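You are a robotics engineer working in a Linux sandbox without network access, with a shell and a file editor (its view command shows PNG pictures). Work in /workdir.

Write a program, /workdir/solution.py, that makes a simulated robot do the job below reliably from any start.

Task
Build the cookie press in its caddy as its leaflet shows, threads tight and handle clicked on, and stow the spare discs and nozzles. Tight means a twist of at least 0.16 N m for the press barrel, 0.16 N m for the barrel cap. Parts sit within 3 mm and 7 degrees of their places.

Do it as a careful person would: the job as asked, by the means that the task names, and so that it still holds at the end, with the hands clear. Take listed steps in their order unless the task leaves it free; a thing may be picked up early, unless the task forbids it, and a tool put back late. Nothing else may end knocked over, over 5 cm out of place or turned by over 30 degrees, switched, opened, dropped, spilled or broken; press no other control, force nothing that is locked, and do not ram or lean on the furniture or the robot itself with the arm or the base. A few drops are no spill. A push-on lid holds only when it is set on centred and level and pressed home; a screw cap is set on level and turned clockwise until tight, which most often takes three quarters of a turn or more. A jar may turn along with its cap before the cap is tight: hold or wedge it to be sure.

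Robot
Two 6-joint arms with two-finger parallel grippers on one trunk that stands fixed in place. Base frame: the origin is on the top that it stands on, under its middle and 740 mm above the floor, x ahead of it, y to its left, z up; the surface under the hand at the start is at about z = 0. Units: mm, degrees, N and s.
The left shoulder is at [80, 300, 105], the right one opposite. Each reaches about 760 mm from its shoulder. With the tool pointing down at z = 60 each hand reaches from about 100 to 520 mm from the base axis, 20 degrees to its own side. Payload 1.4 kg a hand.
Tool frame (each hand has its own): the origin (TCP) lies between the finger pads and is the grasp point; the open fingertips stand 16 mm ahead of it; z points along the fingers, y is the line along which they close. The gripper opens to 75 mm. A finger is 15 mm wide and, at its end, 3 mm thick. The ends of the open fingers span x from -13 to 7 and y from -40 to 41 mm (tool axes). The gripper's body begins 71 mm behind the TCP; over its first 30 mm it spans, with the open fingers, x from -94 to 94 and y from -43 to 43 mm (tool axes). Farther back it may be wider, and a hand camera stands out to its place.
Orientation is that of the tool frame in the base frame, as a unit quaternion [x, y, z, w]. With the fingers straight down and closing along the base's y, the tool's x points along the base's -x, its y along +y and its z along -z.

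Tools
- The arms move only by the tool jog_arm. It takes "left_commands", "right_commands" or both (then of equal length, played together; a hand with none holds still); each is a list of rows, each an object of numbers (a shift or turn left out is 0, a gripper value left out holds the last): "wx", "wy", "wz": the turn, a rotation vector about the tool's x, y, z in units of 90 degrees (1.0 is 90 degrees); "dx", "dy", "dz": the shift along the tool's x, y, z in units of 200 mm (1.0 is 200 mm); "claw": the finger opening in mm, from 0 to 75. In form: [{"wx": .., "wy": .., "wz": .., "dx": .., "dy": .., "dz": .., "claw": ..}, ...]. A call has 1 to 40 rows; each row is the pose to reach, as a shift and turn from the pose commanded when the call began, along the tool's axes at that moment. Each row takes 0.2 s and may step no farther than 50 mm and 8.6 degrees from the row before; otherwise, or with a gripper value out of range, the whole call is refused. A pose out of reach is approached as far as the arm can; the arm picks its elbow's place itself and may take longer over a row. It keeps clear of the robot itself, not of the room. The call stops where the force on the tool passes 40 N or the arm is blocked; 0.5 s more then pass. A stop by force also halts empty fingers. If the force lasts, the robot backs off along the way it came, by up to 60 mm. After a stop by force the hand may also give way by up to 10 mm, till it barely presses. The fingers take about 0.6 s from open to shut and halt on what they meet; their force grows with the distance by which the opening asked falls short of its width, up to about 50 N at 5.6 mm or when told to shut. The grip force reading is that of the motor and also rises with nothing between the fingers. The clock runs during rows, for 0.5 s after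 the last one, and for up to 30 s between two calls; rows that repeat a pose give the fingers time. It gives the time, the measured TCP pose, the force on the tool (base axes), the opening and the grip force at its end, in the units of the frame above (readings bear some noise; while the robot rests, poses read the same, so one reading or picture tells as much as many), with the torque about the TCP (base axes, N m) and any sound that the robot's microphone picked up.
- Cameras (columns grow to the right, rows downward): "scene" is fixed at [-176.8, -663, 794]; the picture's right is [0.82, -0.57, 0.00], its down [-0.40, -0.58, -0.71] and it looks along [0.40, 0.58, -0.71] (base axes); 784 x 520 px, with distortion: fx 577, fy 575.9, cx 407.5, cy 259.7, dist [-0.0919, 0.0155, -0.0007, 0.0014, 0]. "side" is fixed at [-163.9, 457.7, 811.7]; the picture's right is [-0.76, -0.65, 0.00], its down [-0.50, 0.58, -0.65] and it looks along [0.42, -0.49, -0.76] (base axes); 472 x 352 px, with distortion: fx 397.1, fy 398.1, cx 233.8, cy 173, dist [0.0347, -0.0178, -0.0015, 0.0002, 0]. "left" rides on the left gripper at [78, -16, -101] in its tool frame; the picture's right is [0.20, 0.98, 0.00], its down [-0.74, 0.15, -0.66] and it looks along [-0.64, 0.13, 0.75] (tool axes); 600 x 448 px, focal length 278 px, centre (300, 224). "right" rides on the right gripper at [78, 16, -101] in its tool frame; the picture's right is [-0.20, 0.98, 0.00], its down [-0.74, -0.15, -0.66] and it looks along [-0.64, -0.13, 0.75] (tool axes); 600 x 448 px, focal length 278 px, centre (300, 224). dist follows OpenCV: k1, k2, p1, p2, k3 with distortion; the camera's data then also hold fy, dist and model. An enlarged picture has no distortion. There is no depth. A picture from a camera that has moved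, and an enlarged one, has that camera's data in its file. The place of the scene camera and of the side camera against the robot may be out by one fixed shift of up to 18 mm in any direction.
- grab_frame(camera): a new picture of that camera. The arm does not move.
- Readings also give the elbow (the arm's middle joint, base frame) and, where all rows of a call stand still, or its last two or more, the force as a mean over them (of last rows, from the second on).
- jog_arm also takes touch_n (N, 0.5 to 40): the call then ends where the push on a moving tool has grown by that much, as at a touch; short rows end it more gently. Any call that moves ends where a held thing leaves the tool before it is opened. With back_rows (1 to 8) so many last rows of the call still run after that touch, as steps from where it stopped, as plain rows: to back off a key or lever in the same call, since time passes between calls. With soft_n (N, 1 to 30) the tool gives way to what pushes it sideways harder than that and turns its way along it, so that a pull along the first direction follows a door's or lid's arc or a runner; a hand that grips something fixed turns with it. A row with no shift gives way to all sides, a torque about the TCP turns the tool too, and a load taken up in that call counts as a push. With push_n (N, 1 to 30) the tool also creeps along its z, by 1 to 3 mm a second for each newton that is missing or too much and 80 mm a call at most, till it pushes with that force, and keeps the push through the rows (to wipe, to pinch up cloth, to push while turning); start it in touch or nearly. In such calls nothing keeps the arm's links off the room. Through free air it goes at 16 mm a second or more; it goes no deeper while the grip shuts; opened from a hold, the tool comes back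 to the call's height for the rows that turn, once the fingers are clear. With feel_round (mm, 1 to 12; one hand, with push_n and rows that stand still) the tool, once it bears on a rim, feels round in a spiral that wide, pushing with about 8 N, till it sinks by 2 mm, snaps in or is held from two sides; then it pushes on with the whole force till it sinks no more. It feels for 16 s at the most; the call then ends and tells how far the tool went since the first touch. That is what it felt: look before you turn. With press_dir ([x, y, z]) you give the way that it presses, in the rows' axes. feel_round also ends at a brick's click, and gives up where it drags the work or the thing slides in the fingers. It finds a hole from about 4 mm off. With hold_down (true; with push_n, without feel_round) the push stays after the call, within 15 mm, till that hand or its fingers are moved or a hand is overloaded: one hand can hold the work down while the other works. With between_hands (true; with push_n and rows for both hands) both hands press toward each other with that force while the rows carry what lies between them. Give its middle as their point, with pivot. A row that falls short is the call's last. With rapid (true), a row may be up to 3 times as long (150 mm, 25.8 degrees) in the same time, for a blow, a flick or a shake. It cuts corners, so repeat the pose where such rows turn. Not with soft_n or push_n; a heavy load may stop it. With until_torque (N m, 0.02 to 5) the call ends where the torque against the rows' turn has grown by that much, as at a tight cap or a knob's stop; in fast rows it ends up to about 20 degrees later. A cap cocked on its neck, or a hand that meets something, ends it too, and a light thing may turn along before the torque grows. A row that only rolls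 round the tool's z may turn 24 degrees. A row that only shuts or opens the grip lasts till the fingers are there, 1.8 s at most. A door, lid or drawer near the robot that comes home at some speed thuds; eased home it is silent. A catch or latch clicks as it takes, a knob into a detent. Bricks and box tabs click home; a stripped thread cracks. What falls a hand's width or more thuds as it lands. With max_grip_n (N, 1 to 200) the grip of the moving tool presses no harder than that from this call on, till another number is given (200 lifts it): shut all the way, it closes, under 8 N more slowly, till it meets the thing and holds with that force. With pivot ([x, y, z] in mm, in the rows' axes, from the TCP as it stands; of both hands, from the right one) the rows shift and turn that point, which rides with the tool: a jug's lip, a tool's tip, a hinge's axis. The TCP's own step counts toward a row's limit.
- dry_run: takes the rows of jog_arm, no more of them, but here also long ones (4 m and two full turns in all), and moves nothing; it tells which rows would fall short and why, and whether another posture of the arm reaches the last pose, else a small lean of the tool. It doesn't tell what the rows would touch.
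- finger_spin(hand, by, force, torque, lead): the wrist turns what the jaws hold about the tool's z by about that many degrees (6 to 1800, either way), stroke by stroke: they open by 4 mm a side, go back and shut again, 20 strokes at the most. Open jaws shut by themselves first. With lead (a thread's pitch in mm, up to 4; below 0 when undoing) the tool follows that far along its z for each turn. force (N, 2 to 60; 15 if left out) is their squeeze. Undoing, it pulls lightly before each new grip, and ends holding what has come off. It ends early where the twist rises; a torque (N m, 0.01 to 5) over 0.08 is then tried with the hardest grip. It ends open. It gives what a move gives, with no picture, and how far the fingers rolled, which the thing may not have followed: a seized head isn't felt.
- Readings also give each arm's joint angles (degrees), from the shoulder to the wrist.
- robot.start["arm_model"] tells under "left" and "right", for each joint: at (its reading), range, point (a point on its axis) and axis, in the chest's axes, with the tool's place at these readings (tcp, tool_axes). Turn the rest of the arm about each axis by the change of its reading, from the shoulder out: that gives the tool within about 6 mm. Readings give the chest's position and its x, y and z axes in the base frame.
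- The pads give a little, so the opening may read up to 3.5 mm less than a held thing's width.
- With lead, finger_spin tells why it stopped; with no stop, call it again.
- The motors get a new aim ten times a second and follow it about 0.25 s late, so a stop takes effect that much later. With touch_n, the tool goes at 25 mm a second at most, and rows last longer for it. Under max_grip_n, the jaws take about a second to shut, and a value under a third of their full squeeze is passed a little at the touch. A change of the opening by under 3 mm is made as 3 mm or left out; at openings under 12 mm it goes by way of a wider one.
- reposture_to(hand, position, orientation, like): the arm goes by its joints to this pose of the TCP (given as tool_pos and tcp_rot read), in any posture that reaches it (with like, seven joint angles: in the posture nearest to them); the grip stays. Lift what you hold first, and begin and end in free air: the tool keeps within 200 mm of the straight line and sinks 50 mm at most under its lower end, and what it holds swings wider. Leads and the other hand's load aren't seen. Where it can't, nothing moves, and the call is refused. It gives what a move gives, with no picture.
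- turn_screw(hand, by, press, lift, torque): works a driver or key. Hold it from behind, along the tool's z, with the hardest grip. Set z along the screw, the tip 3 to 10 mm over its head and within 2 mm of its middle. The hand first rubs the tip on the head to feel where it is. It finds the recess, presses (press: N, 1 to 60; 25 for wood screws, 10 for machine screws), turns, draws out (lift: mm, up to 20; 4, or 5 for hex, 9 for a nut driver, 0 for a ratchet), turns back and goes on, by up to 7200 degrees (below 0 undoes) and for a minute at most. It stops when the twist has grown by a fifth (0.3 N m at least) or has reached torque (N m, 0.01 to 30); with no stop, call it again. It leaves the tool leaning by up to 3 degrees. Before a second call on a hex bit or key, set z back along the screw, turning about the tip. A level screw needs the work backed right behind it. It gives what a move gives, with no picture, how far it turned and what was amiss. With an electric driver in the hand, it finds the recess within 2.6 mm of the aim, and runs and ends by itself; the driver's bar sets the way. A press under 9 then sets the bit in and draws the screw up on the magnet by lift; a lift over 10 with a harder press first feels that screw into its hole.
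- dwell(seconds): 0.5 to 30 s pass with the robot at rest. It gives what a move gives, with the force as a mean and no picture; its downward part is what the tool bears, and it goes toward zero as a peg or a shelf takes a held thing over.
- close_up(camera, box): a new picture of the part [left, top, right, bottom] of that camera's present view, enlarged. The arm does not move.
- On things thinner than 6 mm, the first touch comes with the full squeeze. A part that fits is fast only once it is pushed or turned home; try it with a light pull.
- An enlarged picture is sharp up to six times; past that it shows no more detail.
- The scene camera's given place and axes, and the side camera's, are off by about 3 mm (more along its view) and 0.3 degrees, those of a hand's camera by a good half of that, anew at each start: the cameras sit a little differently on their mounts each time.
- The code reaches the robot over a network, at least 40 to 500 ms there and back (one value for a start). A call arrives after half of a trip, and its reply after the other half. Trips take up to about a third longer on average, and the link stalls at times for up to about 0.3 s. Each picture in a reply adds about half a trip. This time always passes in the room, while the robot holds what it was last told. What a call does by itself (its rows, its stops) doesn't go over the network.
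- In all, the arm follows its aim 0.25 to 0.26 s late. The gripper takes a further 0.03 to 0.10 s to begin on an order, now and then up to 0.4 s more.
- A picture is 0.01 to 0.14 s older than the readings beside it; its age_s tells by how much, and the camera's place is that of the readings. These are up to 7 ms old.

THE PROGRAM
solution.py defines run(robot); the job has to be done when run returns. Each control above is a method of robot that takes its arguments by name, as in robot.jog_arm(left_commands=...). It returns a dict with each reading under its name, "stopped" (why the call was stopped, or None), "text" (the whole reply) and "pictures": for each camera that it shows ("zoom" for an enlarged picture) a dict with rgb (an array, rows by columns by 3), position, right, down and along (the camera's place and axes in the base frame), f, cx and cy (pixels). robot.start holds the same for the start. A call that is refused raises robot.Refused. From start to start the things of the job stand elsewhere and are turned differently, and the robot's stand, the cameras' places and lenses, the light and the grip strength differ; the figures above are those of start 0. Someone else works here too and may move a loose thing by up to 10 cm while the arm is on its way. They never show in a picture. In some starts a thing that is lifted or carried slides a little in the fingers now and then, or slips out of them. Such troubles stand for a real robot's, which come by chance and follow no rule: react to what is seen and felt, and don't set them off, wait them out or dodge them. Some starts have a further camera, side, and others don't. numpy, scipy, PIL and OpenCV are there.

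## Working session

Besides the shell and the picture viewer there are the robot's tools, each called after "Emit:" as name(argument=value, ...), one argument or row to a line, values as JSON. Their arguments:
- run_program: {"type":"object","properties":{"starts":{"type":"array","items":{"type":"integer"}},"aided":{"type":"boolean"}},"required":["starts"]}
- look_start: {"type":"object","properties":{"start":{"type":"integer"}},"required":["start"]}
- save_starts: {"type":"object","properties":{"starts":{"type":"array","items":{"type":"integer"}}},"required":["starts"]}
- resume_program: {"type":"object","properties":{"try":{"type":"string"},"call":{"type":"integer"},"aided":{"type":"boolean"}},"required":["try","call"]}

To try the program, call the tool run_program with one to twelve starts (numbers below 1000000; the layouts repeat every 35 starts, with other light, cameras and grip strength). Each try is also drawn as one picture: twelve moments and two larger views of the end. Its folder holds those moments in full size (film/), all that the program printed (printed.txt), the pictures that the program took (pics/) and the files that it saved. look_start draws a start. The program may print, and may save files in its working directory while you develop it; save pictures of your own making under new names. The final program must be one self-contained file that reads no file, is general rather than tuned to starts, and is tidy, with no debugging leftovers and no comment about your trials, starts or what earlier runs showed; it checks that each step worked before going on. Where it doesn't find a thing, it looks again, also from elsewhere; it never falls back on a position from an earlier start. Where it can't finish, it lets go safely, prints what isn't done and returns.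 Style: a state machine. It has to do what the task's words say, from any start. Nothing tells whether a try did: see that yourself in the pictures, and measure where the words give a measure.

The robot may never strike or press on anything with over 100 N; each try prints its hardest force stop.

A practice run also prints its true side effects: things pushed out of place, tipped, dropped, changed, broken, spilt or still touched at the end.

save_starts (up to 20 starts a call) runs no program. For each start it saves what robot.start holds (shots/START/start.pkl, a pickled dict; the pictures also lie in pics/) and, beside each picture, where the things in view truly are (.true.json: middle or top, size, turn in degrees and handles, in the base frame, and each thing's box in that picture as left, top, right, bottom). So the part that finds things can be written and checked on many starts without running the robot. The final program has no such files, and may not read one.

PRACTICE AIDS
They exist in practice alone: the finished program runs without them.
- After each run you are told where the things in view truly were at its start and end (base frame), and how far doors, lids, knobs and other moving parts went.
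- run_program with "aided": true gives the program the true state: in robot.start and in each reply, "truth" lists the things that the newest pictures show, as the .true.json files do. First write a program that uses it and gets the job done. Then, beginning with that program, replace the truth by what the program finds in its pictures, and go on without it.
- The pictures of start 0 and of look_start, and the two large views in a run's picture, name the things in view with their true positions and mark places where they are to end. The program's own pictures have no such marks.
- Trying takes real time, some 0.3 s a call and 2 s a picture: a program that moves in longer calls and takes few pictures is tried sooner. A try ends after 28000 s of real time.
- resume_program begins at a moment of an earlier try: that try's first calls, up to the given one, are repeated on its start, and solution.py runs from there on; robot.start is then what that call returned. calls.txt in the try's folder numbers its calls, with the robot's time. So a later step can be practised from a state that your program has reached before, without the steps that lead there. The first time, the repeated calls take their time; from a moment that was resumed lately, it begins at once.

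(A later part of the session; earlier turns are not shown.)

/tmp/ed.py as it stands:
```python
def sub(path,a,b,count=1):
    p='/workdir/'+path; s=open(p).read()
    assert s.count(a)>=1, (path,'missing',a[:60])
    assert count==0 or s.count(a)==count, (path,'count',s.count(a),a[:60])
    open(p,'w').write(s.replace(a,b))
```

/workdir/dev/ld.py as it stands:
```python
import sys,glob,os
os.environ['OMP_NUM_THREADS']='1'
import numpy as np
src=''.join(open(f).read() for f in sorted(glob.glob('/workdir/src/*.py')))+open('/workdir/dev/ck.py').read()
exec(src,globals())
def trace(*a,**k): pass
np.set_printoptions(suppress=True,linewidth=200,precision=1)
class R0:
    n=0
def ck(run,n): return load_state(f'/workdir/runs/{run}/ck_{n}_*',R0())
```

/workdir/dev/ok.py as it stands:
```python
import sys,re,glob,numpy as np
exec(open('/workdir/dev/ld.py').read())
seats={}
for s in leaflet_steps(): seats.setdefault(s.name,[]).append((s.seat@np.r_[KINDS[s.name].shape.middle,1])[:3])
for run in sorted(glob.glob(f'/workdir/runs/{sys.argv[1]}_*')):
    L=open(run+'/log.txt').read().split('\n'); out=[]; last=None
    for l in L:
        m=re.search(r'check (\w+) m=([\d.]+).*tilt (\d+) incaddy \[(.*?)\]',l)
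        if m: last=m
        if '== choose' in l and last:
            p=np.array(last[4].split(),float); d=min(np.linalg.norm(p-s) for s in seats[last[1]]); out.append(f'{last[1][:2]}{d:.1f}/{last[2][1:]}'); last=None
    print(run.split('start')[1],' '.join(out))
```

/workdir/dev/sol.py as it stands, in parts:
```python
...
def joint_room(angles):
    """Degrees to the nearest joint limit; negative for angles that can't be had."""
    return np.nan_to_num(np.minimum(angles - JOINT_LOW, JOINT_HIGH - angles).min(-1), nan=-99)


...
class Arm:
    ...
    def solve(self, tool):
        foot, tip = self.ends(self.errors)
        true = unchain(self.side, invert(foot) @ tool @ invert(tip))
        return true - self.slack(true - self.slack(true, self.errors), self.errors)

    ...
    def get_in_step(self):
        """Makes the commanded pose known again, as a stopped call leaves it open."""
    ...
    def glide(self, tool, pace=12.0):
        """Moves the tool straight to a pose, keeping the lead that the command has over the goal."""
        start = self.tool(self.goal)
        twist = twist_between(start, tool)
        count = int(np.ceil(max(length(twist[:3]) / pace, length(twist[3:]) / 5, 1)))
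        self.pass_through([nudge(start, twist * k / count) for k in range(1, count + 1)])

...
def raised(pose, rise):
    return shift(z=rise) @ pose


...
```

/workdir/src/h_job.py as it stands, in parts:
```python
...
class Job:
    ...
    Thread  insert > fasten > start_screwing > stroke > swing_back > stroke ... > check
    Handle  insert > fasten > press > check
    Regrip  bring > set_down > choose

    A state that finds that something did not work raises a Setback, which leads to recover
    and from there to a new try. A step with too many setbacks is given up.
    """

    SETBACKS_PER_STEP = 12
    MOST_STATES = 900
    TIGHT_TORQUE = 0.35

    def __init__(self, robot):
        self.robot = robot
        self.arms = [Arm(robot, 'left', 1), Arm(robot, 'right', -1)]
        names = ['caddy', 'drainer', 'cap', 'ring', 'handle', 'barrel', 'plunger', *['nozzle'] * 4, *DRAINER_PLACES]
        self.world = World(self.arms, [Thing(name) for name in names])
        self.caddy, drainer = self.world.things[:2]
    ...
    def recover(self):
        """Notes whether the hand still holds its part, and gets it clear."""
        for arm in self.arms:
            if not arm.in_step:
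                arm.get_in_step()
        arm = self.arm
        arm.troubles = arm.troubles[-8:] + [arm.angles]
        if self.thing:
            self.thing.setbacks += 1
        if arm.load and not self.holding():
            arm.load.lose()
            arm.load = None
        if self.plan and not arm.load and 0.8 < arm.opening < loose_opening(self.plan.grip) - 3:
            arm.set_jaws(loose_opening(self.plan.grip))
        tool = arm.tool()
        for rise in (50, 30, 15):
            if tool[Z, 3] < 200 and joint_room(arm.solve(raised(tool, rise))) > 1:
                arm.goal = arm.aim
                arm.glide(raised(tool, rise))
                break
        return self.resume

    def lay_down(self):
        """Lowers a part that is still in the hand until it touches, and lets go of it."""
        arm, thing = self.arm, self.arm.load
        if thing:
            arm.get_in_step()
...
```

Emit:
run_program(
  starts=[159849,709385,708826,510867,145993,152364,2740,6801],
  aided=true,
)

```text
start 159849: the program ran to its end; ended at 1112 s after 603 calls; force stops 0; side effects: none; picture: runs/049_start159849/film.png
truly, at the start (base frame, mm): cookie press caddy middle [294.0, 6.0, 14.0], turned -87.0 degrees; six-sided foot ring middle [140.0, 41.0, 14.0], turned -119.0 degrees; red pattern disc middle [350.0, 259.0, 18.0], turned -90.0 degrees; green pattern disc middle [445.0, 227.0, 26.0], turned -90.0 degrees; blue pattern disc middle [399.0, 287.0, 26.0], turned -90.0 degrees; yellow pattern disc middle [400.0, 227.0, 26.0], turned -90.0 degrees; purple pattern disc middle [444.0, 287.0, 26.0], turned -90.0 degrees; plunger middle [412.0, -255.0, 80.0], turned 55.0 degrees; icing nozzle middle [200.0, 396.0, 20.0],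 turned -176.0 degrees; icing nozzle middle [346.0, 360.0, 20.0], turned -57.0 degrees; icing nozzle middle [401.0, 116.0, 20.0], turned -39.0 degrees; icing nozzle middle [380.0, -35.0, 20.0], turned -82.0 degrees; press barrel middle [446.0, -160.0, 25.0], turned 179.0 degrees; barrel cap middle [173.0, -106.0, 9.0], turned 86.0 degrees; plunger handle middle [172.0, -227.0, 14.0], turned -172.0 degrees; disc drainer middle [395.0, 259.0, 10.0], turned -90.0 degrees
truly, at the end (base frame, mm): cookie press caddy middle [294.0, 6.0, 14.0], turned -87.0 degrees; six-sided foot ring middle [294.0, 6.0, 28.0], turned -88.0 degrees; red pattern disc middle [295.0, 6.0, 41.0], turned -151.0 degrees; green pattern disc middle [314.0, 125.0, 34.0], turned 93.0 degrees; blue pattern disc middle [316.0, 72.0, 34.0], turned 93.0 degrees; yellow pattern disc middle [268.0, 124.0, 34.0], turned 93.0 degrees; purple pattern disc middle [272.0, 70.0, 34.0], turned 93.0 degrees; plunger middle [294.0, 5.0, 123.0], turned 103.0 degrees; icing nozzle middle [278.0, -109.0, 34.0], turned 67.0 degrees; icing nozzle middle [324.0, -107.0, 34.0], turned -123.0 degrees; icing nozzle middle [276.0, -61.0, 34.0], turned 5.0 degrees; press barrel middle [294.0, 6.0, 95.0], turned -178.0 degrees; barrel cap middle [294.0, 6.0, 155.0], turned 108.0 degrees; plunger handle middle [294.0, 5.0, 205.0], turned 133.0 degrees; disc drainer middle [394.0, 259.0, 10.0], turned -90.0 degrees; drilled rail middle [350.0, 490.0, 12.0], turned 0.0 degrees
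The press is built and the spare parts are stowed.

start 709385: the program ran to its end; ended at 1325 s after 610 calls; force stops 0; side effects: none; picture: runs/049_start709385/film.png
truly, at the start (base frame, mm): cookie press caddy middle [250.0, 1.0, 14.0], turned -129.0 degrees; six-sided foot ring middle [350.0, -292.0, 14.0], turned 97.0 degrees; red pattern disc middle [371.0, 281.0, 18.0], turned -97.0 degrees; green pattern disc middle [461.0, 238.0, 26.0], turned -97.0 degrees; blue pattern disc middle [424.0, 303.0, 26.0], turned -97.0 degrees; yellow pattern disc middle [417.0, 244.0, 26.0], turned -97.0 degrees; purple pattern disc middle [468.0, 298.0, 26.0], turned -97.0 degrees; plunger middle [419.0, -120.0, 80.0], turned -90.0 degrees; icing nozzle middle [162.0, 231.0, 20.0], turned -131.0 degrees; icing nozzle middle [480.0, 6.0, 20.0], turned 170.0 degrees; icing nozzle middle [304.0, 195.0, 20.0], turned -170.0 degrees; icing nozzle middle [436.0, 167.0, 20.0], turned -102.0 degrees; press barrel middle [226.0, -371.0, 25.0], turned -93.0 degrees; barrel cap middle [255.0, -236.0, 9.0], turned -24.0 degrees; plunger handle middle [484.0, -288.0, 14.0], turned 93.0 degrees; disc drainer middle [415.0, 276.0, 10.0], turned -97.0 degrees
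truly, at the end (base frame, mm): cookie press caddy middle [250.0, 1.0, 14.0], turned -129.0 degrees; six-sided foot ring middle [250.0, 1.0, 28.0], turned 170.0 degrees; red pattern disc middle [249.0, 0.0, 41.0], turned -145.0 degrees; green pattern disc middle [341.0, 77.0, 34.0], turned -128.0 degrees; blue pattern disc middle [309.0, 37.0, 34.0], turned -129.0 degrees; yellow pattern disc middle [307.0, 104.0, 34.0], turned -129.0 degrees; purple pattern disc middle [273.0, 62.0, 34.0], turned -129.0 degrees; plunger middle [249.0, 0.0, 123.0], turned -55.0 degrees; icing nozzle middle [197.0, -103.0, 34.0], turned 72.0 degrees; icing nozzle middle [227.0, -66.0, 34.0], turned 125.0 degrees; icing nozzle middle [191.0, -37.0, 34.0], turned 158.0 degrees; icing nozzle middle [161.0, -75.0, 34.0], turned -92.0 degrees; press barrel middle [250.0, 1.0, 95.0], turned -111.0 degrees; barrel cap middle [250.0, 1.0, 155.0], turned 48.0 degrees; plunger handle middle [249.0, 0.0, 205.0], turned 152.0 degrees; disc drainer middle [415.0, 276.0, 10.0], turned -97.0 degrees
The press is built and the spare parts are stowed.

start 708826: the program ran to its end; ended at 1614 s after 686 calls; force stops 0; side effects: none; picture: runs/049_start708826/film.png
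truly, at the start (base frame, mm): cookie press caddy middle [337.0, -72.0, 14.0], turned 17.0 degrees; six-sided foot ring middle [267.0, -498.0, 14.0], turned -97.0 degrees; red pattern disc middle [338.0, 190.0, 18.0], turned -88.0 degrees; green pattern disc middle [434.0, 162.0, 26.0], turned -88.0 degrees; blue pattern disc middle [387.0, 220.0, 26.0], turned -88.0 degrees; yellow pattern disc middle [389.0, 160.0, 26.0], turned -88.0 degrees; purple pattern disc middle [432.0, 222.0, 26.0], turned -88.0 degrees; plunger middle [431.0, -233.0, 80.0], turned -56.0 degrees; icing nozzle middle [411.0, 52.0, 20.0], turned -19.0 degrees; icing nozzle middle [291.0, 95.0, 20.0], turned -46.0 degrees; icing nozzle middle [615.0, 175.0, 20.0], turned -92.0 degrees; icing nozzle middle [114.0, -1.0, 20.0], turned 167.0 degrees; press barrel middle [179.0, -232.0, 25.0], turned 121.0 degrees; barrel cap middle [529.0, -371.0, 9.0], turned 146.0 degrees; plunger handle middle [192.0, -415.0, 14.0], turned 119.0 degrees; disc drainer middle [383.0, 192.0, 10.0], turned -88.0 degrees
truly, at the end (base frame, mm): cookie press caddy middle [337.0, -72.0, 14.0], turned 17.0 degrees; six-sided foot ring middle [337.0, -72.0, 28.0], turned -44.0 degrees; red pattern disc middle [336.0, -72.0, 41.0], turned -123.0 degrees; green pattern disc middle [219.0, -84.0, 34.0], turned 18.0 degrees; blue pattern disc middle [270.0, -68.0, 34.0], turned 18.0 degrees; yellow pattern disc middle [229.0, -126.0, 34.0], turned -163.0 degrees; purple pattern disc middle [283.0, -110.0, 34.0], turned 17.0 degrees; plunger middle [336.0, -72.0, 123.0], turned -29.0 degrees; icing nozzle middle [392.0, -29.0, 34.0], turned -29.0 degrees; icing nozzle middle [407.0, -73.0, 34.0], turned -79.0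 degrees; icing nozzle middle [452.0, -58.0, 34.0], turned -6.0 degrees; icing nozzle middle [438.0, -15.0, 34.0], turned 128.0 degrees; press barrel middle [337.0, -72.0, 95.0], turned 163.0 degrees; barrel cap middle [337.0, -72.0, 155.0], turned -165.0 degrees; plunger handle middle [336.0, -72.0, 205.0], turned -130.0 degrees; square post middle [370.0, 520.0, 93.0], turned -90.0 degrees
Setback: the nozzle part is not where it was
Setback: the nozzle part did not go in
The press is built and the spare parts are stowed.

start 510867: the program ran to its end; ended at 1470 s after 608 calls; force stops 0; side effects: none; picture: runs/049_start510867/film.png
truly, at the start (base frame, mm): cookie press caddy middle [267.0, -21.0, 14.0], turned 31.0 degrees; six-sided foot ring middle [293.0, -375.0, 14.0], turned -75.0 degrees; red pattern disc middle [223.0, 208.0, 18.0], turned -86.0 degrees; green pattern disc middle [320.0, 184.0, 26.0], turned -86.0 degrees; blue pattern disc middle [270.0, 240.0, 26.0], turned -86.0 degrees; yellow pattern disc middle [275.0, 181.0, 26.0], turned -86.0 degrees; purple pattern disc middle [315.0, 244.0, 26.0], turned -86.0 degrees; plunger middle [173.0, -188.0, 80.0], turned 54.0 degrees; icing nozzle middle [-14.0, 204.0, 20.0], turned 95.0 degrees; icing nozzle middle [412.0, 315.0, 20.0], turned 102.0 degrees; icing nozzle middle [392.0, 193.0, 20.0], turned -92.0 degrees; icing nozzle middle [130.0, 366.0, 20.0], turned -156.0 degrees; press barrel middle [447.0, -436.0, 25.0], turned 2.0 degrees; barrel cap middle [187.0, -371.0, 9.0], turned -25.0 degrees; plunger handle middle [343.0, -272.0, 14.0], turned 71.0 degrees; disc drainer middle [268.0, 212.0, 10.0], turned -86.0 degrees
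truly, at the end (base frame, mm): cookie press caddy middle [267.0, -21.0, 14.0], turned 31.0 degrees; six-sided foot ring middle [267.0, -21.0, 28.0], turned -30.0 degrees; red pattern disc middle [267.0, -22.0, 41.0], turned -124.0 degrees; green pattern disc middle [152.0, -62.0, 34.0], turned -149.0 degrees; blue pattern disc middle [198.0, -33.0, 34.0], turned -148.0 degrees; yellow pattern disc middle [174.0, -99.0, 34.0], turned -148.0 degrees; purple pattern disc middle [223.0, -72.0, 34.0], turned 32.0 degrees; plunger middle [266.0, -21.0, 123.0], turned 76.0 degrees; icing nozzle middle [353.0, 57.0, 34.0], turned 128.0 degrees; icing nozzle middle [335.0, -7.0, 34.0], turned 154.0 degrees; icing nozzle middle [311.0, 33.0, 34.0], turned -93.0 degrees; icing nozzle middle [377.0, 18.0, 34.0], turned 94.0 degrees; press barrel middle [267.0, -21.0, 95.0], turned -115.0 degrees; barrel cap middle [267.0, -21.0, 155.0], turned 142.0 degrees; plunger handle middle [266.0, -21.0, 205.0], turned 109.0 degrees; disc drainer middle [269.0, 212.0, 10.0], turned -85.0 degrees
Setback: there is no way to take the nozzle part to its place
The press is built and the spare parts are stowed.

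start 145993: the program ran to its end; ended at 1316 s after 567 calls; force stops 0; side effects: none; picture: runs/049_start145993/film.png
truly, at the start (base frame, mm): cookie press caddy middle [280.0, -318.0, 14.0], turned 169.0 degrees; six-sided foot ring middle [562.0, -645.0, 14.0], turned -40.0 degrees; red pattern disc middle [283.0, -57.0, 18.0], turned -91.0 degrees; green pattern disc middle [378.0, -90.0, 26.0], turned -91.0 degrees; blue pattern disc middle [334.0, -29.0, 26.0], turned -91.0 degrees; yellow pattern disc middle [333.0, -89.0, 26.0], turned -91.0 degrees; purple pattern disc middle [379.0, -30.0, 26.0], turned -91.0 degrees; plunger middle [282.0, -639.0, 80.0], turned -81.0 degrees; icing nozzle middle [195.0, -91.0, 20.0], turned -51.0 degrees; icing nozzle middle [56.0, -100.0, 20.0], turned 2.0 degrees; icing nozzle middle [158.0, 126.0, 20.0], turned -118.0 degrees; icing nozzle middle [210.0, 32.0, 20.0], turned -74.0 degrees; press barrel middle [101.0, -514.0, 25.0], turned 120.0 degrees; barrel cap middle [375.0, -530.0, 9.0], turned -123.0 degrees; plunger handle middle [294.0, -476.0, 14.0], turned -91.0 degrees; square post middle [370.0, 270.0, 93.0], turned -90.0 degrees
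truly, at the end (base frame, mm): cookie press caddy middle [280.0, -318.0, 14.0], turned 169.0 degrees; six-sided foot ring middle [280.0, -318.0, 28.0], turned -72.0 degrees; red pattern disc middle [280.0, -318.0, 41.0], turned -147.0 degrees; green pattern disc middle [390.0, -363.0, 34.0], turned 170.0 degrees; blue pattern disc middle [337.0, -353.0, 34.0], turned 169.0 degrees; yellow pattern disc middle [398.0, -320.0, 34.0], turned 169.0 degrees; purple pattern disc middle [345.0, -309.0, 34.0], turned 169.0 degrees; plunger middle [280.0, -318.0, 123.0], turned -32.0 degrees; icing nozzle middle [210.0, -329.0, 34.0], turned -145.0 degrees; icing nozzle middle [220.0, -284.0, 34.0], turned -27.0 degrees; icing nozzle middle [173.0, -275.0, 34.0], turned -136.0 degrees; icing nozzle middle [164.0, -319.0, 34.0], turned 159.0 degrees; press barrel middle [280.0, -318.0, 95.0], turned 130.0 degrees; barrel cap middle [280.0, -318.0, 155.0], turned -101.0 degrees; plunger handle middle [280.0, -318.0, 205.0], turned -58.0 degrees; square post middle [370.0, 270.0, 93.0], turned -90.0 degrees
Setback: there is no way to take the green part to its place
The press is built and the spare parts are stowed.

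start 152364: the program ran to its end; ended at 1237 s after 644 calls; force stops 0; side effects: none; picture: runs/049_start152364/film.png
truly, at the start (base frame, mm): cookie press caddy middle [290.0, -122.0, 14.0], turned -91.0 degrees; six-sided foot ring middle [172.0, 4.0, 14.0], turned -126.0 degrees; red pattern disc middle [286.0, 136.0, 18.0], turned -92.0 degrees; green pattern disc middle [380.0, 101.0, 26.0], turned -92.0 degrees; blue pattern disc middle [336.0, 163.0, 26.0], turned -92.0 degrees; yellow pattern disc middle [335.0, 103.0, 26.0], turned -92.0 degrees; purple pattern disc middle [381.0, 161.0, 26.0], turned -92.0 degrees; plunger middle [438.0, -168.0, 80.0], turned 30.0 degrees; icing nozzle middle [441.0, 68.0, 20.0], turned -112.0 degrees; icing nozzle middle [192.0, 112.0, 20.0], turned -127.0 degrees; icing nozzle middle [184.0, 197.0, 20.0], turned -30.0 degrees; icing nozzle middle [93.0, 86.0, 20.0], turned 69.0 degrees; press barrel middle [426.0, -68.0, 25.0], turned 177.0 degrees; barrel cap middle [177.0, -190.0, 9.0], turned -72.0 degrees; plunger handle middle [362.0, -526.0, 14.0], turned -122.0 degrees; drilled rail middle [350.0, 390.0, 12.0], turned 0.0 degrees
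truly, at the end (base frame, mm): cookie press caddy middle [290.0, -122.0, 14.0], turned -91.0 degrees; six-sided foot ring middle [290.0, -123.0, 28.0], turned 149.0 degrees; red pattern disc middle [290.0, -122.0, 41.0], turned -122.0 degrees; green pattern disc middle [316.0, -3.0, 34.0], turned 90.0 degrees; blue pattern disc middle [315.0, -59.0, 34.0], turned 89.0 degrees; yellow pattern disc middle [271.0, -2.0, 34.0], turned -91.0 degrees; purple pattern disc middle [271.0, -56.0, 34.0], turned -91.0 degrees; plunger middle [289.0, -123.0, 123.0], turned 43.0 degrees; icing nozzle middle [313.0, -237.0, 34.0], turned -138.0 degrees; icing nozzle middle [313.0, -189.0, 34.0], turned -123.0 degrees; icing nozzle middle [267.0, -236.0, 34.0], turned -95.0 degrees; icing nozzle middle [267.0, -188.0, 34.0], turned 6.0 degrees; press barrel middle [290.0, -123.0, 95.0], turned 89.0 degrees; barrel cap middle [290.0, -123.0, 155.0], turned -166.0 degrees; plunger handle middle [289.0, -123.0, 205.0], turned 2.0 degrees; square post middle [370.0, 470.0, 93.0], turned -90.0 degrees
Setback: the nozzle part is not where it was
Setback: the barrel part is not where it was
The press is built and the spare parts are stowed.

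start 2740: the program ran to its end; ended at 1454 s after 680 calls; force stops 0; side effects: none; picture: runs/049_start2740/film.png
truly, at the start (base frame, mm): cookie press caddy middle [154.0, -16.0, 14.0], turned -91.0 degrees; six-sided foot ring middle [375.0, -161.0, 14.0], turned -122.0 degrees; red pattern disc middle [281.0, 214.0, 18.0], turned -96.0 degrees; green pattern disc middle [372.0, 172.0, 26.0], turned -96.0 degrees; blue pattern disc middle [334.0, 237.0, 26.0], turned -96.0 degrees; yellow pattern disc middle [327.0, 177.0, 26.0], turned -96.0 degrees; purple pattern disc middle [378.0, 232.0, 26.0], turned -96.0 degrees; plunger middle [148.0, -213.0, 80.0], turned 78.0 degrees; icing nozzle middle [11.0, 73.0, 20.0], turned 89.0 degrees; icing nozzle middle [254.0, 343.0, 20.0], turned -15.0 degrees; icing nozzle middle [401.0, -21.0, 20.0], turned 30.0 degrees; icing nozzle middle [185.0, 318.0, 20.0], turned 50.0 degrees; press barrel middle [198.0, -347.0, 25.0], turned -42.0 degrees; barrel cap middle [318.0, -46.0, 9.0], turned -65.0 degrees; plunger handle middle [323.0, -244.0, 14.0], turned 166.0 degrees; disc drainer middle [326.0, 209.0, 10.0], turned -96.0 degrees
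truly, at the end (base frame, mm): cookie press caddy middle [154.0, -16.0, 14.0], turned -91.0 degrees; six-sided foot ring middle [154.0, -16.0, 28.0], turned -92.0 degrees; red pattern disc middle [154.0, -16.0, 41.0], turned -157.0 degrees; green pattern disc middle [179.0, 102.0, 34.0], turned -85.0 degrees; blue pattern disc middle [180.0, 48.0, 34.0], turned 90.0 degrees; yellow pattern disc middle [135.0, 104.0, 34.0], turned 89.0 degrees; purple pattern disc middle [135.0, 49.0, 34.0], turned 90.0 degrees; plunger middle [154.0, -16.0, 123.0], turned 93.0 degrees; icing nozzle middle [130.0, -130.0, 34.0], turned 87.0 degrees; icing nozzle middle [130.0, -82.0, 34.0], turned -7.0 degrees; icing nozzle middle [175.0, -130.0, 34.0], turned -151.0 degrees; icing nozzle middle [176.0, -82.0, 34.0], turned 23.0 degrees; press barrel middle [154.0, -16.0, 95.0], turned -90.0 degrees; barrel cap middle [154.0, -16.0, 155.0], turned -84.0 degrees; plunger handle middle [154.0, -16.0, 205.0], turned -137.0 degrees; disc drainer middle [326.0, 209.0, 10.0], turned -97.0 degrees
Setback: there is no way to take the nozzle part to its place
Setback: there is no way to take the nozzle part to its place
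Setback: the left arm was stopped
Setback: the left arm was stopped
Setback: there is no way to take the nozzle part to its place
Setback: the left arm was stopped
Setback: the left arm was stopped
The press is built and the spare parts are stowed.

start 6801: the program ran to its end; ended at 1169 s after 592 calls; force stops 0; side effects: none; picture: runs/049_start6801/film.png
truly, at the start (base frame, mm): cookie press caddy middle [311.0, -266.0, 14.0], turned -84.0 degrees; six-sided foot ring middle [103.0, -479.0, 14.0], turned 133.0 degrees; red pattern disc middle [279.0, 105.0, 18.0], turned -115.0 degrees; green pattern disc middle [352.0, 37.0, 26.0], turned -115.0 degrees; blue pattern disc middle [336.0, 110.0, 26.0], turned -115.0 degrees; yellow pattern disc middle [311.0, 56.0, 26.0], turned -115.0 degrees; purple pattern disc middle [377.0, 91.0, 26.0], turned -115.0 degrees; plunger middle [385.0, -593.0, 80.0], turned 120.0 degrees; icing nozzle middle [156.0, -192.0, 20.0], turned -134.0 degrees; icing nozzle middle [112.0, 14.0, 20.0], turned 20.0 degrees; icing nozzle middle [447.0, -7.0, 20.0], turned -35.0 degrees; icing nozzle middle [287.0, -49.0, 20.0], turned -111.0 degrees; press barrel middle [468.0, -324.0, 25.0], turned 64.0 degrees; barrel cap middle [159.0, -306.0, 9.0], turned -43.0 degrees; plunger handle middle [269.0, -618.0, 14.0], turned 116.0 degrees; square post middle [370.0, 370.0, 93.0], turned -90.0 degrees
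truly, at the end (base frame, mm): cookie press caddy middle [311.0, -266.0, 14.0], turned -84.0 degrees; six-sided foot ring middle [311.0, -266.0, 28.0], turned -145.0 degrees; red pattern disc middle [311.0, -266.0, 41.0], turned -92.0 degrees; green pattern disc middle [323.0, -148.0, 34.0], turned -85.0 degrees; blue pattern disc middle [328.0, -198.0, 34.0], turned 96.0 degrees; yellow pattern disc middle [279.0, -149.0, 34.0], turned -84.0 degrees; purple pattern disc middle [285.0, -206.0, 34.0], turned -84.0 degrees; plunger middle [310.0, -266.0, 123.0], turned 167.0 degrees; icing nozzle middle [342.0, -330.0, 34.0], turned -150.0 degrees; icing nozzle middle [300.0, -382.0, 34.0], turned -68.0 degrees; icing nozzle middle [346.0, -378.0, 34.0], turned -103.0 degrees; icing nozzle middle [295.0, -334.0, 34.0], turned -173.0 degrees; press barrel middle [311.0, -266.0, 95.0], turned 102.0 degrees; barrel cap middle [311.0, -266.0, 155.0], turned 15.0 degrees; plunger handle middle [310.0, -266.0, 205.0], turned -168.0 degrees; square post middle [370.0, 370.0, 93.0], turned -90.0 degrees
Setback: the left arm was stopped on its way
Setback: the right arm was stopped
The press is built and the spare parts are stowed.
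```

```bash
cd /workdir; python dev/ok.py 049; for s in 2740 6801; do echo == $s; grep -E '!!|plan nozzle' runs/049_start$s/log.txt | grep -v CHECK | cut -c1-220; done
```

```text
145993 gr1.6/.74 bl1.5/.70 ye1.9/.80 pu2.2/.71 no0.6/.70 no0.6/.71 no0.9/.82 no0.8/.69 ri1.0/.44 re0.0/.78 ba1.1/.71 pl1.4/.76 ca0.0/.73 ha0.2/.65
152364 gr1.4/.73 bl0.6/.66 ye1.3/.79 pu0.7/.76 no0.6/.67 no0.4/.74 no1.2/.77 no1.1/.73 ri0.0/.58 re1.0/.65 ba0.5/.72 pl1.4/.81 ca1.0/.77 ha1.4/.63
159849 gr1.2/.73 bl1.4/.67 ye1.2/.74 pu1.8/.59 no0.5/.72 no0.5/.66 no0.4/.77 no0.0/.62 ri1.0/.53 re1.0/.71 ba0.5/.72 pl1.4/.81 ca0.0/.80 ha1.0/.67
2740 gr1.2/.72 bl1.7/.62 ye2.0/.81 pu0.7/.72 no1.0/.76 no0.9/.80 no1.1/.74 no0.4/.75 ri1.4/.49 re1.0/.73 ba0.5/.71 pl1.0/.77 ca0.0/.80 ha0.2/.67
510867 gr1.7/.71 bl0.9/.71 ye1.1/.77 pu1.8/.75 no0.6/.67 no1.1/.71 no1.4/.79 no1.3/.80 ri0.0/.56 re1.0/.75 ba1.1/.70 pl1.4/.82 ca0.0/.73 ha1.0/.65
6801 gr1.3/.76 bl1.9/.73 ye1.3/.70 pu1.6/.77 no0.9/.66 no1.0/.66 no1.3/.64 no1.1/.67 ri0.0/.57 re0.0/.66 ba0.5/.72 pl1.0/.79 ca0.0/.77 ha1.0/.65
708826 gr1.9/.72 bl1.3/.57 ye1.1/.68 pu1.3/.69 no1.3/.76 no0.8/.69 no1.2/.67 no1.8/.80 ri0.0/.48 re1.0/.60 ba0.5/.71 pl1.0/.73 ca0.0/.72 ha1.1/.61
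709385 gr2.0/.72 bl1.4/.73 ye2.2/.71 pu2.2/.75 no0.6/.78 no0.7/.66 no0.4/.56 no1.3/.67 ri1.0/.43 re1.4/.75 ba1.1/.72 pl1.4/.84 ca0.0/.80 ha1.4/.65
== 2740
186    plan nozzle left lean 0 final 18 from [174.5 323.2   0. ]
213    plan nozzle left lean -15 final 26 from [242.  348.3   0. ]
247 !! Setback: there is no way to take the nozzle part to its place
247    plan nozzle right lean -30 final 51 from [401.3 -11.6   0. ]
289 !! Setback: there is no way to take the nozzle part to its place
298    plan nozzle left lean -30 final 71 from [ 8.6 73.   0. ]
304 !! Setback: the left arm was stopped
304 !! short: row 2 (row 2: the arm would meet the robot's body; short by 8.0 mm and 0.0 degrees)
309    plan nozzle left lean -30 final 113 from [ 9.  72.8  0. ]
314 !! Setback: the left arm was stopped
314 !! short: row 2 (row 2: the arm would meet the robot's body; short by 7.0 mm and 0.0 degrees)
321 !! Setback: there is no way to take the nozzle part to its place
324    plan nozzle left lean 40 final 52 from [11. 73.  0.]
339 !! Setback: the left arm was stopped
339 !! short: row 1 (row 1: the arm would meet the robot's body; short by 9.0 mm and 0.0 degrees)
341 !! Setback: the left arm was stopped
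341 !! short: row 1 (row 1: the arm would meet the robot's body; short by 7.0 mm and 0.0 degrees)
343 == replan nozzle t=737.6 real=1141
680 !! The press is built and the spare parts are stowed.
== 6801
111 !! Setback: the left arm was stopped on its way
111 !! short: row 7 (row 7: the arm would meet the other arm; short by 7.0 mm and 3.0 degrees)
113 !! Setback: the right arm was stopped
113 !! short: row 1 (row 1: the arm would meet the other arm; short by 7.0 mm and 0.0 degrees)
187    plan nozzle right lean 0 final 7 from [ 151.9 -190.8    0. ]
211    plan nozzle right lean 0 final 5 from [284.8 -51.6   0. ]
233    plan nozzle right lean 10 final 14 from [445.7 -12.5   0. ]
263    plan nozzle right lean 0 final 5 from [110.4  13.7   0. ]
592 !! The press is built and the spare parts are stowed.
```

```bash
cd /workdir; grep -v -E 'spot|calibrate|CHECKP' runs/049_start2740/log.txt | awk '$1>=280 && $1<=375' | sed 's/  */ /g' | cut -c1-170; echo ......; grep -v -E 'spot|calibrate|CHECKP' runs/049_start6801/log.txt | awk '$1>=95 && $1<=135' | sed 's/  */ /g' | cut -c1-170
```

```text
281 [78] approach nozzle m=0.77 moved [-1.5 0.4 -0.2] err [1.5 0.8 0.4] tilt 0 incaddy [ -86.5 -144.5 20. ]
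289 !! Setback: there is no way to take the nozzle part to its place
289 == recover nozzle t=None real=997
289 == choose nozzle t=None real=997
289 == vet nozzle t=None real=1000
291 == choose nozzle t=None real=1004
291 == vet nozzle t=None real=1006
293 == choose nozzle t=None real=1008
293 == vet nozzle t=None real=1010
295 == choose nozzle t=None real=1013
295 == vet nozzle t=None real=1014
298 == approach nozzle t=None real=1017
298 plan nozzle left lean -30 final 71 from [ 8.6 73. 0. ]
302 [79] approach nozzle m=0.85 moved [ 0.4 -0.2 0.2] err [2.2 0.8 0.7] tilt 0 incaddy [ -86.5 -144.5 20. ]
302 == grasp nozzle t=None real=1037
304 !! Setback: the left arm was stopped
304 !! short: row 2 (row 2: the arm would meet the robot's body; short by 8.0 mm and 0.0 degrees)
304 == recover nozzle t=667.9 real=1041
306 == choose nozzle t=670.8 real=1044
306 == vet nozzle t=670.8 real=1052
309 == approach nozzle t=None real=1059
309 plan nozzle left lean -30 final 113 from [ 9. 72.8 0. ]
311 [80] approach nozzle m=0.86 moved [ 0.4 0.1 -0. ] err [2.6 0.8 0.5] tilt 0 incaddy [ -86.5 -144.5 20. ]
311 == grasp nozzle t=None real=1062
314 !! Setback: the left arm was stopped
314 !! short: row 2 (row 2: the arm would meet the robot's body; short by 7.0 mm and 0.0 degrees)
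314 == recover nozzle t=684.4 real=1067
316 == choose nozzle t=687.3 real=1070
316 == review nozzle t=687.3 real=1072
318 [81] approach nozzle m=0.76 moved [1.5 0.1 0.1] err [4. 0.9 0.7] tilt 0 incaddy [ -86.5 -144.5 20. ]
321 !! Setback: there is no way to take the nozzle part to its place
321 == recover nozzle t=None real=1098
321 == choose nozzle t=None real=1098
321 == vet nozzle t=None real=1099
324 == approach nozzle t=None real=1103
324 plan nozzle left lean 40 final 52 from [11. 73. 0.]
327 [82] approach nozzle m=0.71 moved [-2.3 -0.1 -0.6] err [ 1.7 0.8 -0.1] tilt 0 incaddy [ -86.5 -144.5 20. ]
327 == grasp nozzle t=None real=1112
338 grasp 20.7 [-0.6 -0.3 0.1 0.1 0.2 -0.2]
339 !! Setback: the left arm was stopped
339 !! short: row 1 (row 1: the arm would meet the robot's body; short by 9.0 mm and 0.0 degrees)
339 == recover nozzle t=732.7 real=1131
341 !! Setback: the left arm was stopped
341 !! short: row 1 (row 1: the arm would meet the robot's body; short by 7.0 mm and 0.0 degrees)
341 == recover nozzle t=734.6 real=1135
343 == choose nozzle t=737.6 real=1141
343 == replan nozzle t=737.6 real=1141
343 == bring nozzle t=737.6 real=1142
345 [83] refit caddy m=0.76 moved [0.4 0.6 0.5 0.3 0.3 0.3] 
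345 [84] in hand nozzle m=0.82 moved [ 0.3 -0.6 0.3 1.4 0.1 0. ] err [0.5 0.7 0. ] tilt 1 incaddy [111.4 -24.1 86. ]
345 == insert nozzle t=None real=1161
350 [85] refit caddy m=0.70 moved [-0.2 -0.2 0.9 0.3 0.2 -0. ] 
353 down 4.0 [-0.9 -0.1 3.6 -0. 0.1 -0.1] [-1. -0.3 1.5] 
354 down -5.0 [-0.2 -0.3 0.6 -0.2 -0. 0. ] [-0.9 2.5 4.3] 
354 == release nozzle t=757.1 real=1186
357 == check nozzle t=761.6 real=1194
358 [86] refit caddy m=0.78 moved [0.3 0. 0.6 0.2 0.3 0. ] 
358 [87] check nozzle m=0.75 off [-0. 0.4 0.3 0.4 -0.1 0. ] err [-0.1 0.7 0.3] tilt 0 incaddy [114.4 -22. 34. ]
358 == choose nozzle t=None real=1195
358 == vet ring t=None real=1196
358 == approach ring t=None real=1196
358 plan ring right lean 40 final 33 from [ 377.2 -150. 0. ]
361 [88] approach ring m=0.53 moved [3.1 0.6 1.2] err [1.4 0. 0.6] tilt 0 incaddy [141.1 223.5 14. ]
361 == grasp ring t=None real=1207
371 grasp 50.7 [ 0.4 -0.3 -0.8 0.1 -0.2 -0.2]
372 == bring ring t=787.2 real=1226
374 [89] refit caddy m=0.69 moved [-0.5 1.2 0.6 0.3 0.2 0.2] 
374 [90] in hand ring m=0.57 moved [ 0.1 0. -0.5 0. -0.1 0.1] err [-0.1 -0.7 0.9] tilt 0 incaddy [-1. 2. 61.]
374 == insert ring t=None real=1236
......
95 == check green t=230.8 real=340
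97 [30] refit caddy m=0.82 moved [ 1.3 -0.1 -0. -0.1 -0.3 -0.1] 
97 [31] check green m=0.76 off [-0.4 1.3 -0.3 -0. 0.2 -2.2] err [-0.9 0.2 -0.3] tilt 90 incaddy [-119.1 24.6 34. ]
97 == choose green t=None real=344
97 == vet blue t=None real=344
97 == approach blue t=None real=344
97 plan blue right lean 90 final 13 from [338.9 108.6 26. ]
99 [32] refit drainer m=0.49 moved [-0.1 -2.2 0.7 0.4 0.1 -0.4] 
99 [33] approach blue m=0.51 moved [-0.5 -0.7 0.3] err [-0.4 0.9 0.7] tilt 90 incaddy [-371.3 64.2 26. ]
99 == grasp blue t=None real=351
105 grasp 2.9 [ 0.4 0.2 0.4 0. -0.1 0.1]
106 == bring blue t=248.7 real=364
108 [34] refit caddy m=0.62 moved [-1.1 -0.7 -0.2 0.1 -0.1 -0.1] 
108 [35] in hand blue m=0.29 moved [-0. 0.4 -0.2 -0. 0.2 0.2] err [-0.8 0.9 -1.3] tilt 89 incaddy [-63.9 23.8 68. ]
108 == witness blue t=None real=372
110 [36] refit caddy m=0.69 moved [-1.1 0.1 -1.7 0.2 0.2 -0.2] 
111 !! Setback: the left arm was stopped on its way
111 !! short: row 7 (row 7: the arm would meet the other arm; short by 7.0 mm and 3.0 degrees)
111 == recover blue t=262.5 real=391
113 !! Setback: the right arm was stopped
113 !! short: row 1 (row 1: the arm would meet the other arm; short by 7.0 mm and 0.0 degrees)
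113 == recover blue t=263.5 real=392
116 == choose blue t=266.4 real=397
116 == replan blue t=266.4 real=398
116 == bring blue t=266.4 real=398
120 [37] refit caddy m=0.63 moved [-0.2 -0.3 -0.5 0.1 0. 0.1] 
120 [38] in hand blue m=0.51 moved [-0. -0.8 0. 0.1 -0.6 0.2] err [-0.3 -1.2 -1.6] tilt 90 incaddy [-64.9 23.9 69. ]
120 == insert blue t=None real=424
123 [39] refit caddy m=0.62 moved [-0.1 0.2 -0.7 0.2 0. 0. ] 
126 down 4.0 [-0.1 -0. 4.8 0.1 0.1 -0.2] [-0.3 0.4 1. ] 
127 down -5.0 [-0. 0.1 -0.9 -0. -0. -0.2] [0.8 0.5 3.9] 
127 == release blue t=289.2 real=439
130 == check blue t=293.4 real=445
132 [40] refit caddy m=0.73 moved [ 1.2 1.4 -0.2 0.1 0.2 -0.2] 
132 [41] check blue m=0.73 off [ 0.5 2. -1.2 0.1 -0.8 -1.2] err [ 0.6 0.1 -1.2] tilt 90 incaddy [-65.9 24. 34. ]
132 == choose blue t=None real=452
132 == vet yellow t=None real=453
132 == approach yellow t=None real=453
132 plan yellow right lean 90 final 11 from [312.4 52.6 26. ]
134 [42] refit drainer m=0.53 moved [-1.3 1.6 -0.3 0.2 -0.4 0.8] 
134 [43] approach yellow m=0.55 moved [-0.6 -1.1 -0.8] err [-1.6 1.3 -0.8] tilt 90 incaddy [-320.3 32.7 26. ]
134 == grasp yellow t=None real=459
```

```bash
cd /workdir; grep -c '==' runs/049*/log.txt; grep -n "SETBACKS_PER_STEP\|MOST_STATES" src/*.py; python - <<'E'
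exec(open('/tmp/ed.py').read())
sub('src/h_job.py',"SETBACKS_PER_STEP = 12\n    MOST_STATES = 900","SETBACKS_PER_STEP = 18\n    MOST_STATES = 1200")
sub('src/h_job.py',"""        tool = arm.tool()
        for rise in (50, 30, 15):
            if tool[Z, 3] < 200 and joint_room(arm.solve(raised(tool, rise))) > 1:
                arm.goal = arm.aim
                arm.glide(raised(tool, rise))
                break
        return self.resume
""","""        for rise in (50, 30, 15):
            tool = arm.tool()
            if tool[Z, 3] < 200 and joint_room(arm.solve(raised(tool, rise))) > 1:
                arm.goal = arm.aim
                try:
                    arm.glide(raised(tool, rise))
                    break
                except Setback:
                    arm.get_in_step()
        return self.resume
""")
E
sed -n '/def recover/,/def lay_down/p' src/h_job.py
```

```text
runs/049_start145993/log.txt:157
runs/049_start152364/log.txt:164
runs/049_start159849/log.txt:153
runs/049_start2740/log.txt:191
runs/049_start510867/log.txt:162
runs/049_start6801/log.txt:172
runs/049_start708826/log.txt:170
runs/049_start709385/log.txt:160
src/h_job.py:69:    SETBACKS_PER_STEP = 12
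src/h_job.py:70:    MOST_STATES = 900
src/h_job.py:90:        for _ in range(self.MOST_STATES):
src/h_job.py:100:                state = self.recover if self.step.setbacks < 1.5 * self.SETBACKS_PER_STEP else None
src/h_job.py:181:            return self.replan if self.caddy.known or self.step.setbacks >= self.SETBACKS_PER_STEP else self.seek
src/h_job.py:183:                and not (step.stowing and step.setbacks >= self.SETBACKS_PER_STEP)]
src/h_job.py:184:        if not left or left[0].setbacks >= self.SETBACKS_PER_STEP:
src/h_job.py:335:        if step.setbacks >= self.SETBACKS_PER_STEP:
src/h_job.py:531:            step.setbacks = self.SETBACKS_PER_STEP
    def recover(self):
        """Notes whether the hand still holds its part, and gets it clear."""
        for arm in self.arms:
            if not arm.in_step:
                arm.get_in_step()
        arm = self.arm
        arm.troubles = arm.troubles[-8:] + [arm.angles]
        if self.thing:
            self.thing.setbacks += 1
        if arm.load and not self.holding():
            arm.load.lose()
            arm.load = None
        if self.plan and not arm.load and 0.8 < arm.opening < loose_opening(self.plan.grip) - 3:
            arm.set_jaws(loose_opening(self.plan.grip))
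        for rise in (50, 30, 15):
            tool = arm.tool()
            if tool[Z, 3] < 200 and joint_room(arm.solve(raised(tool, rise))) > 1:
                arm.goal = arm.aim
                try:
                    arm.glide(raised(tool, rise))
                    break
                except Setback:
                    arm.get_in_step()
        return self.resume

    def lay_down(self):
```

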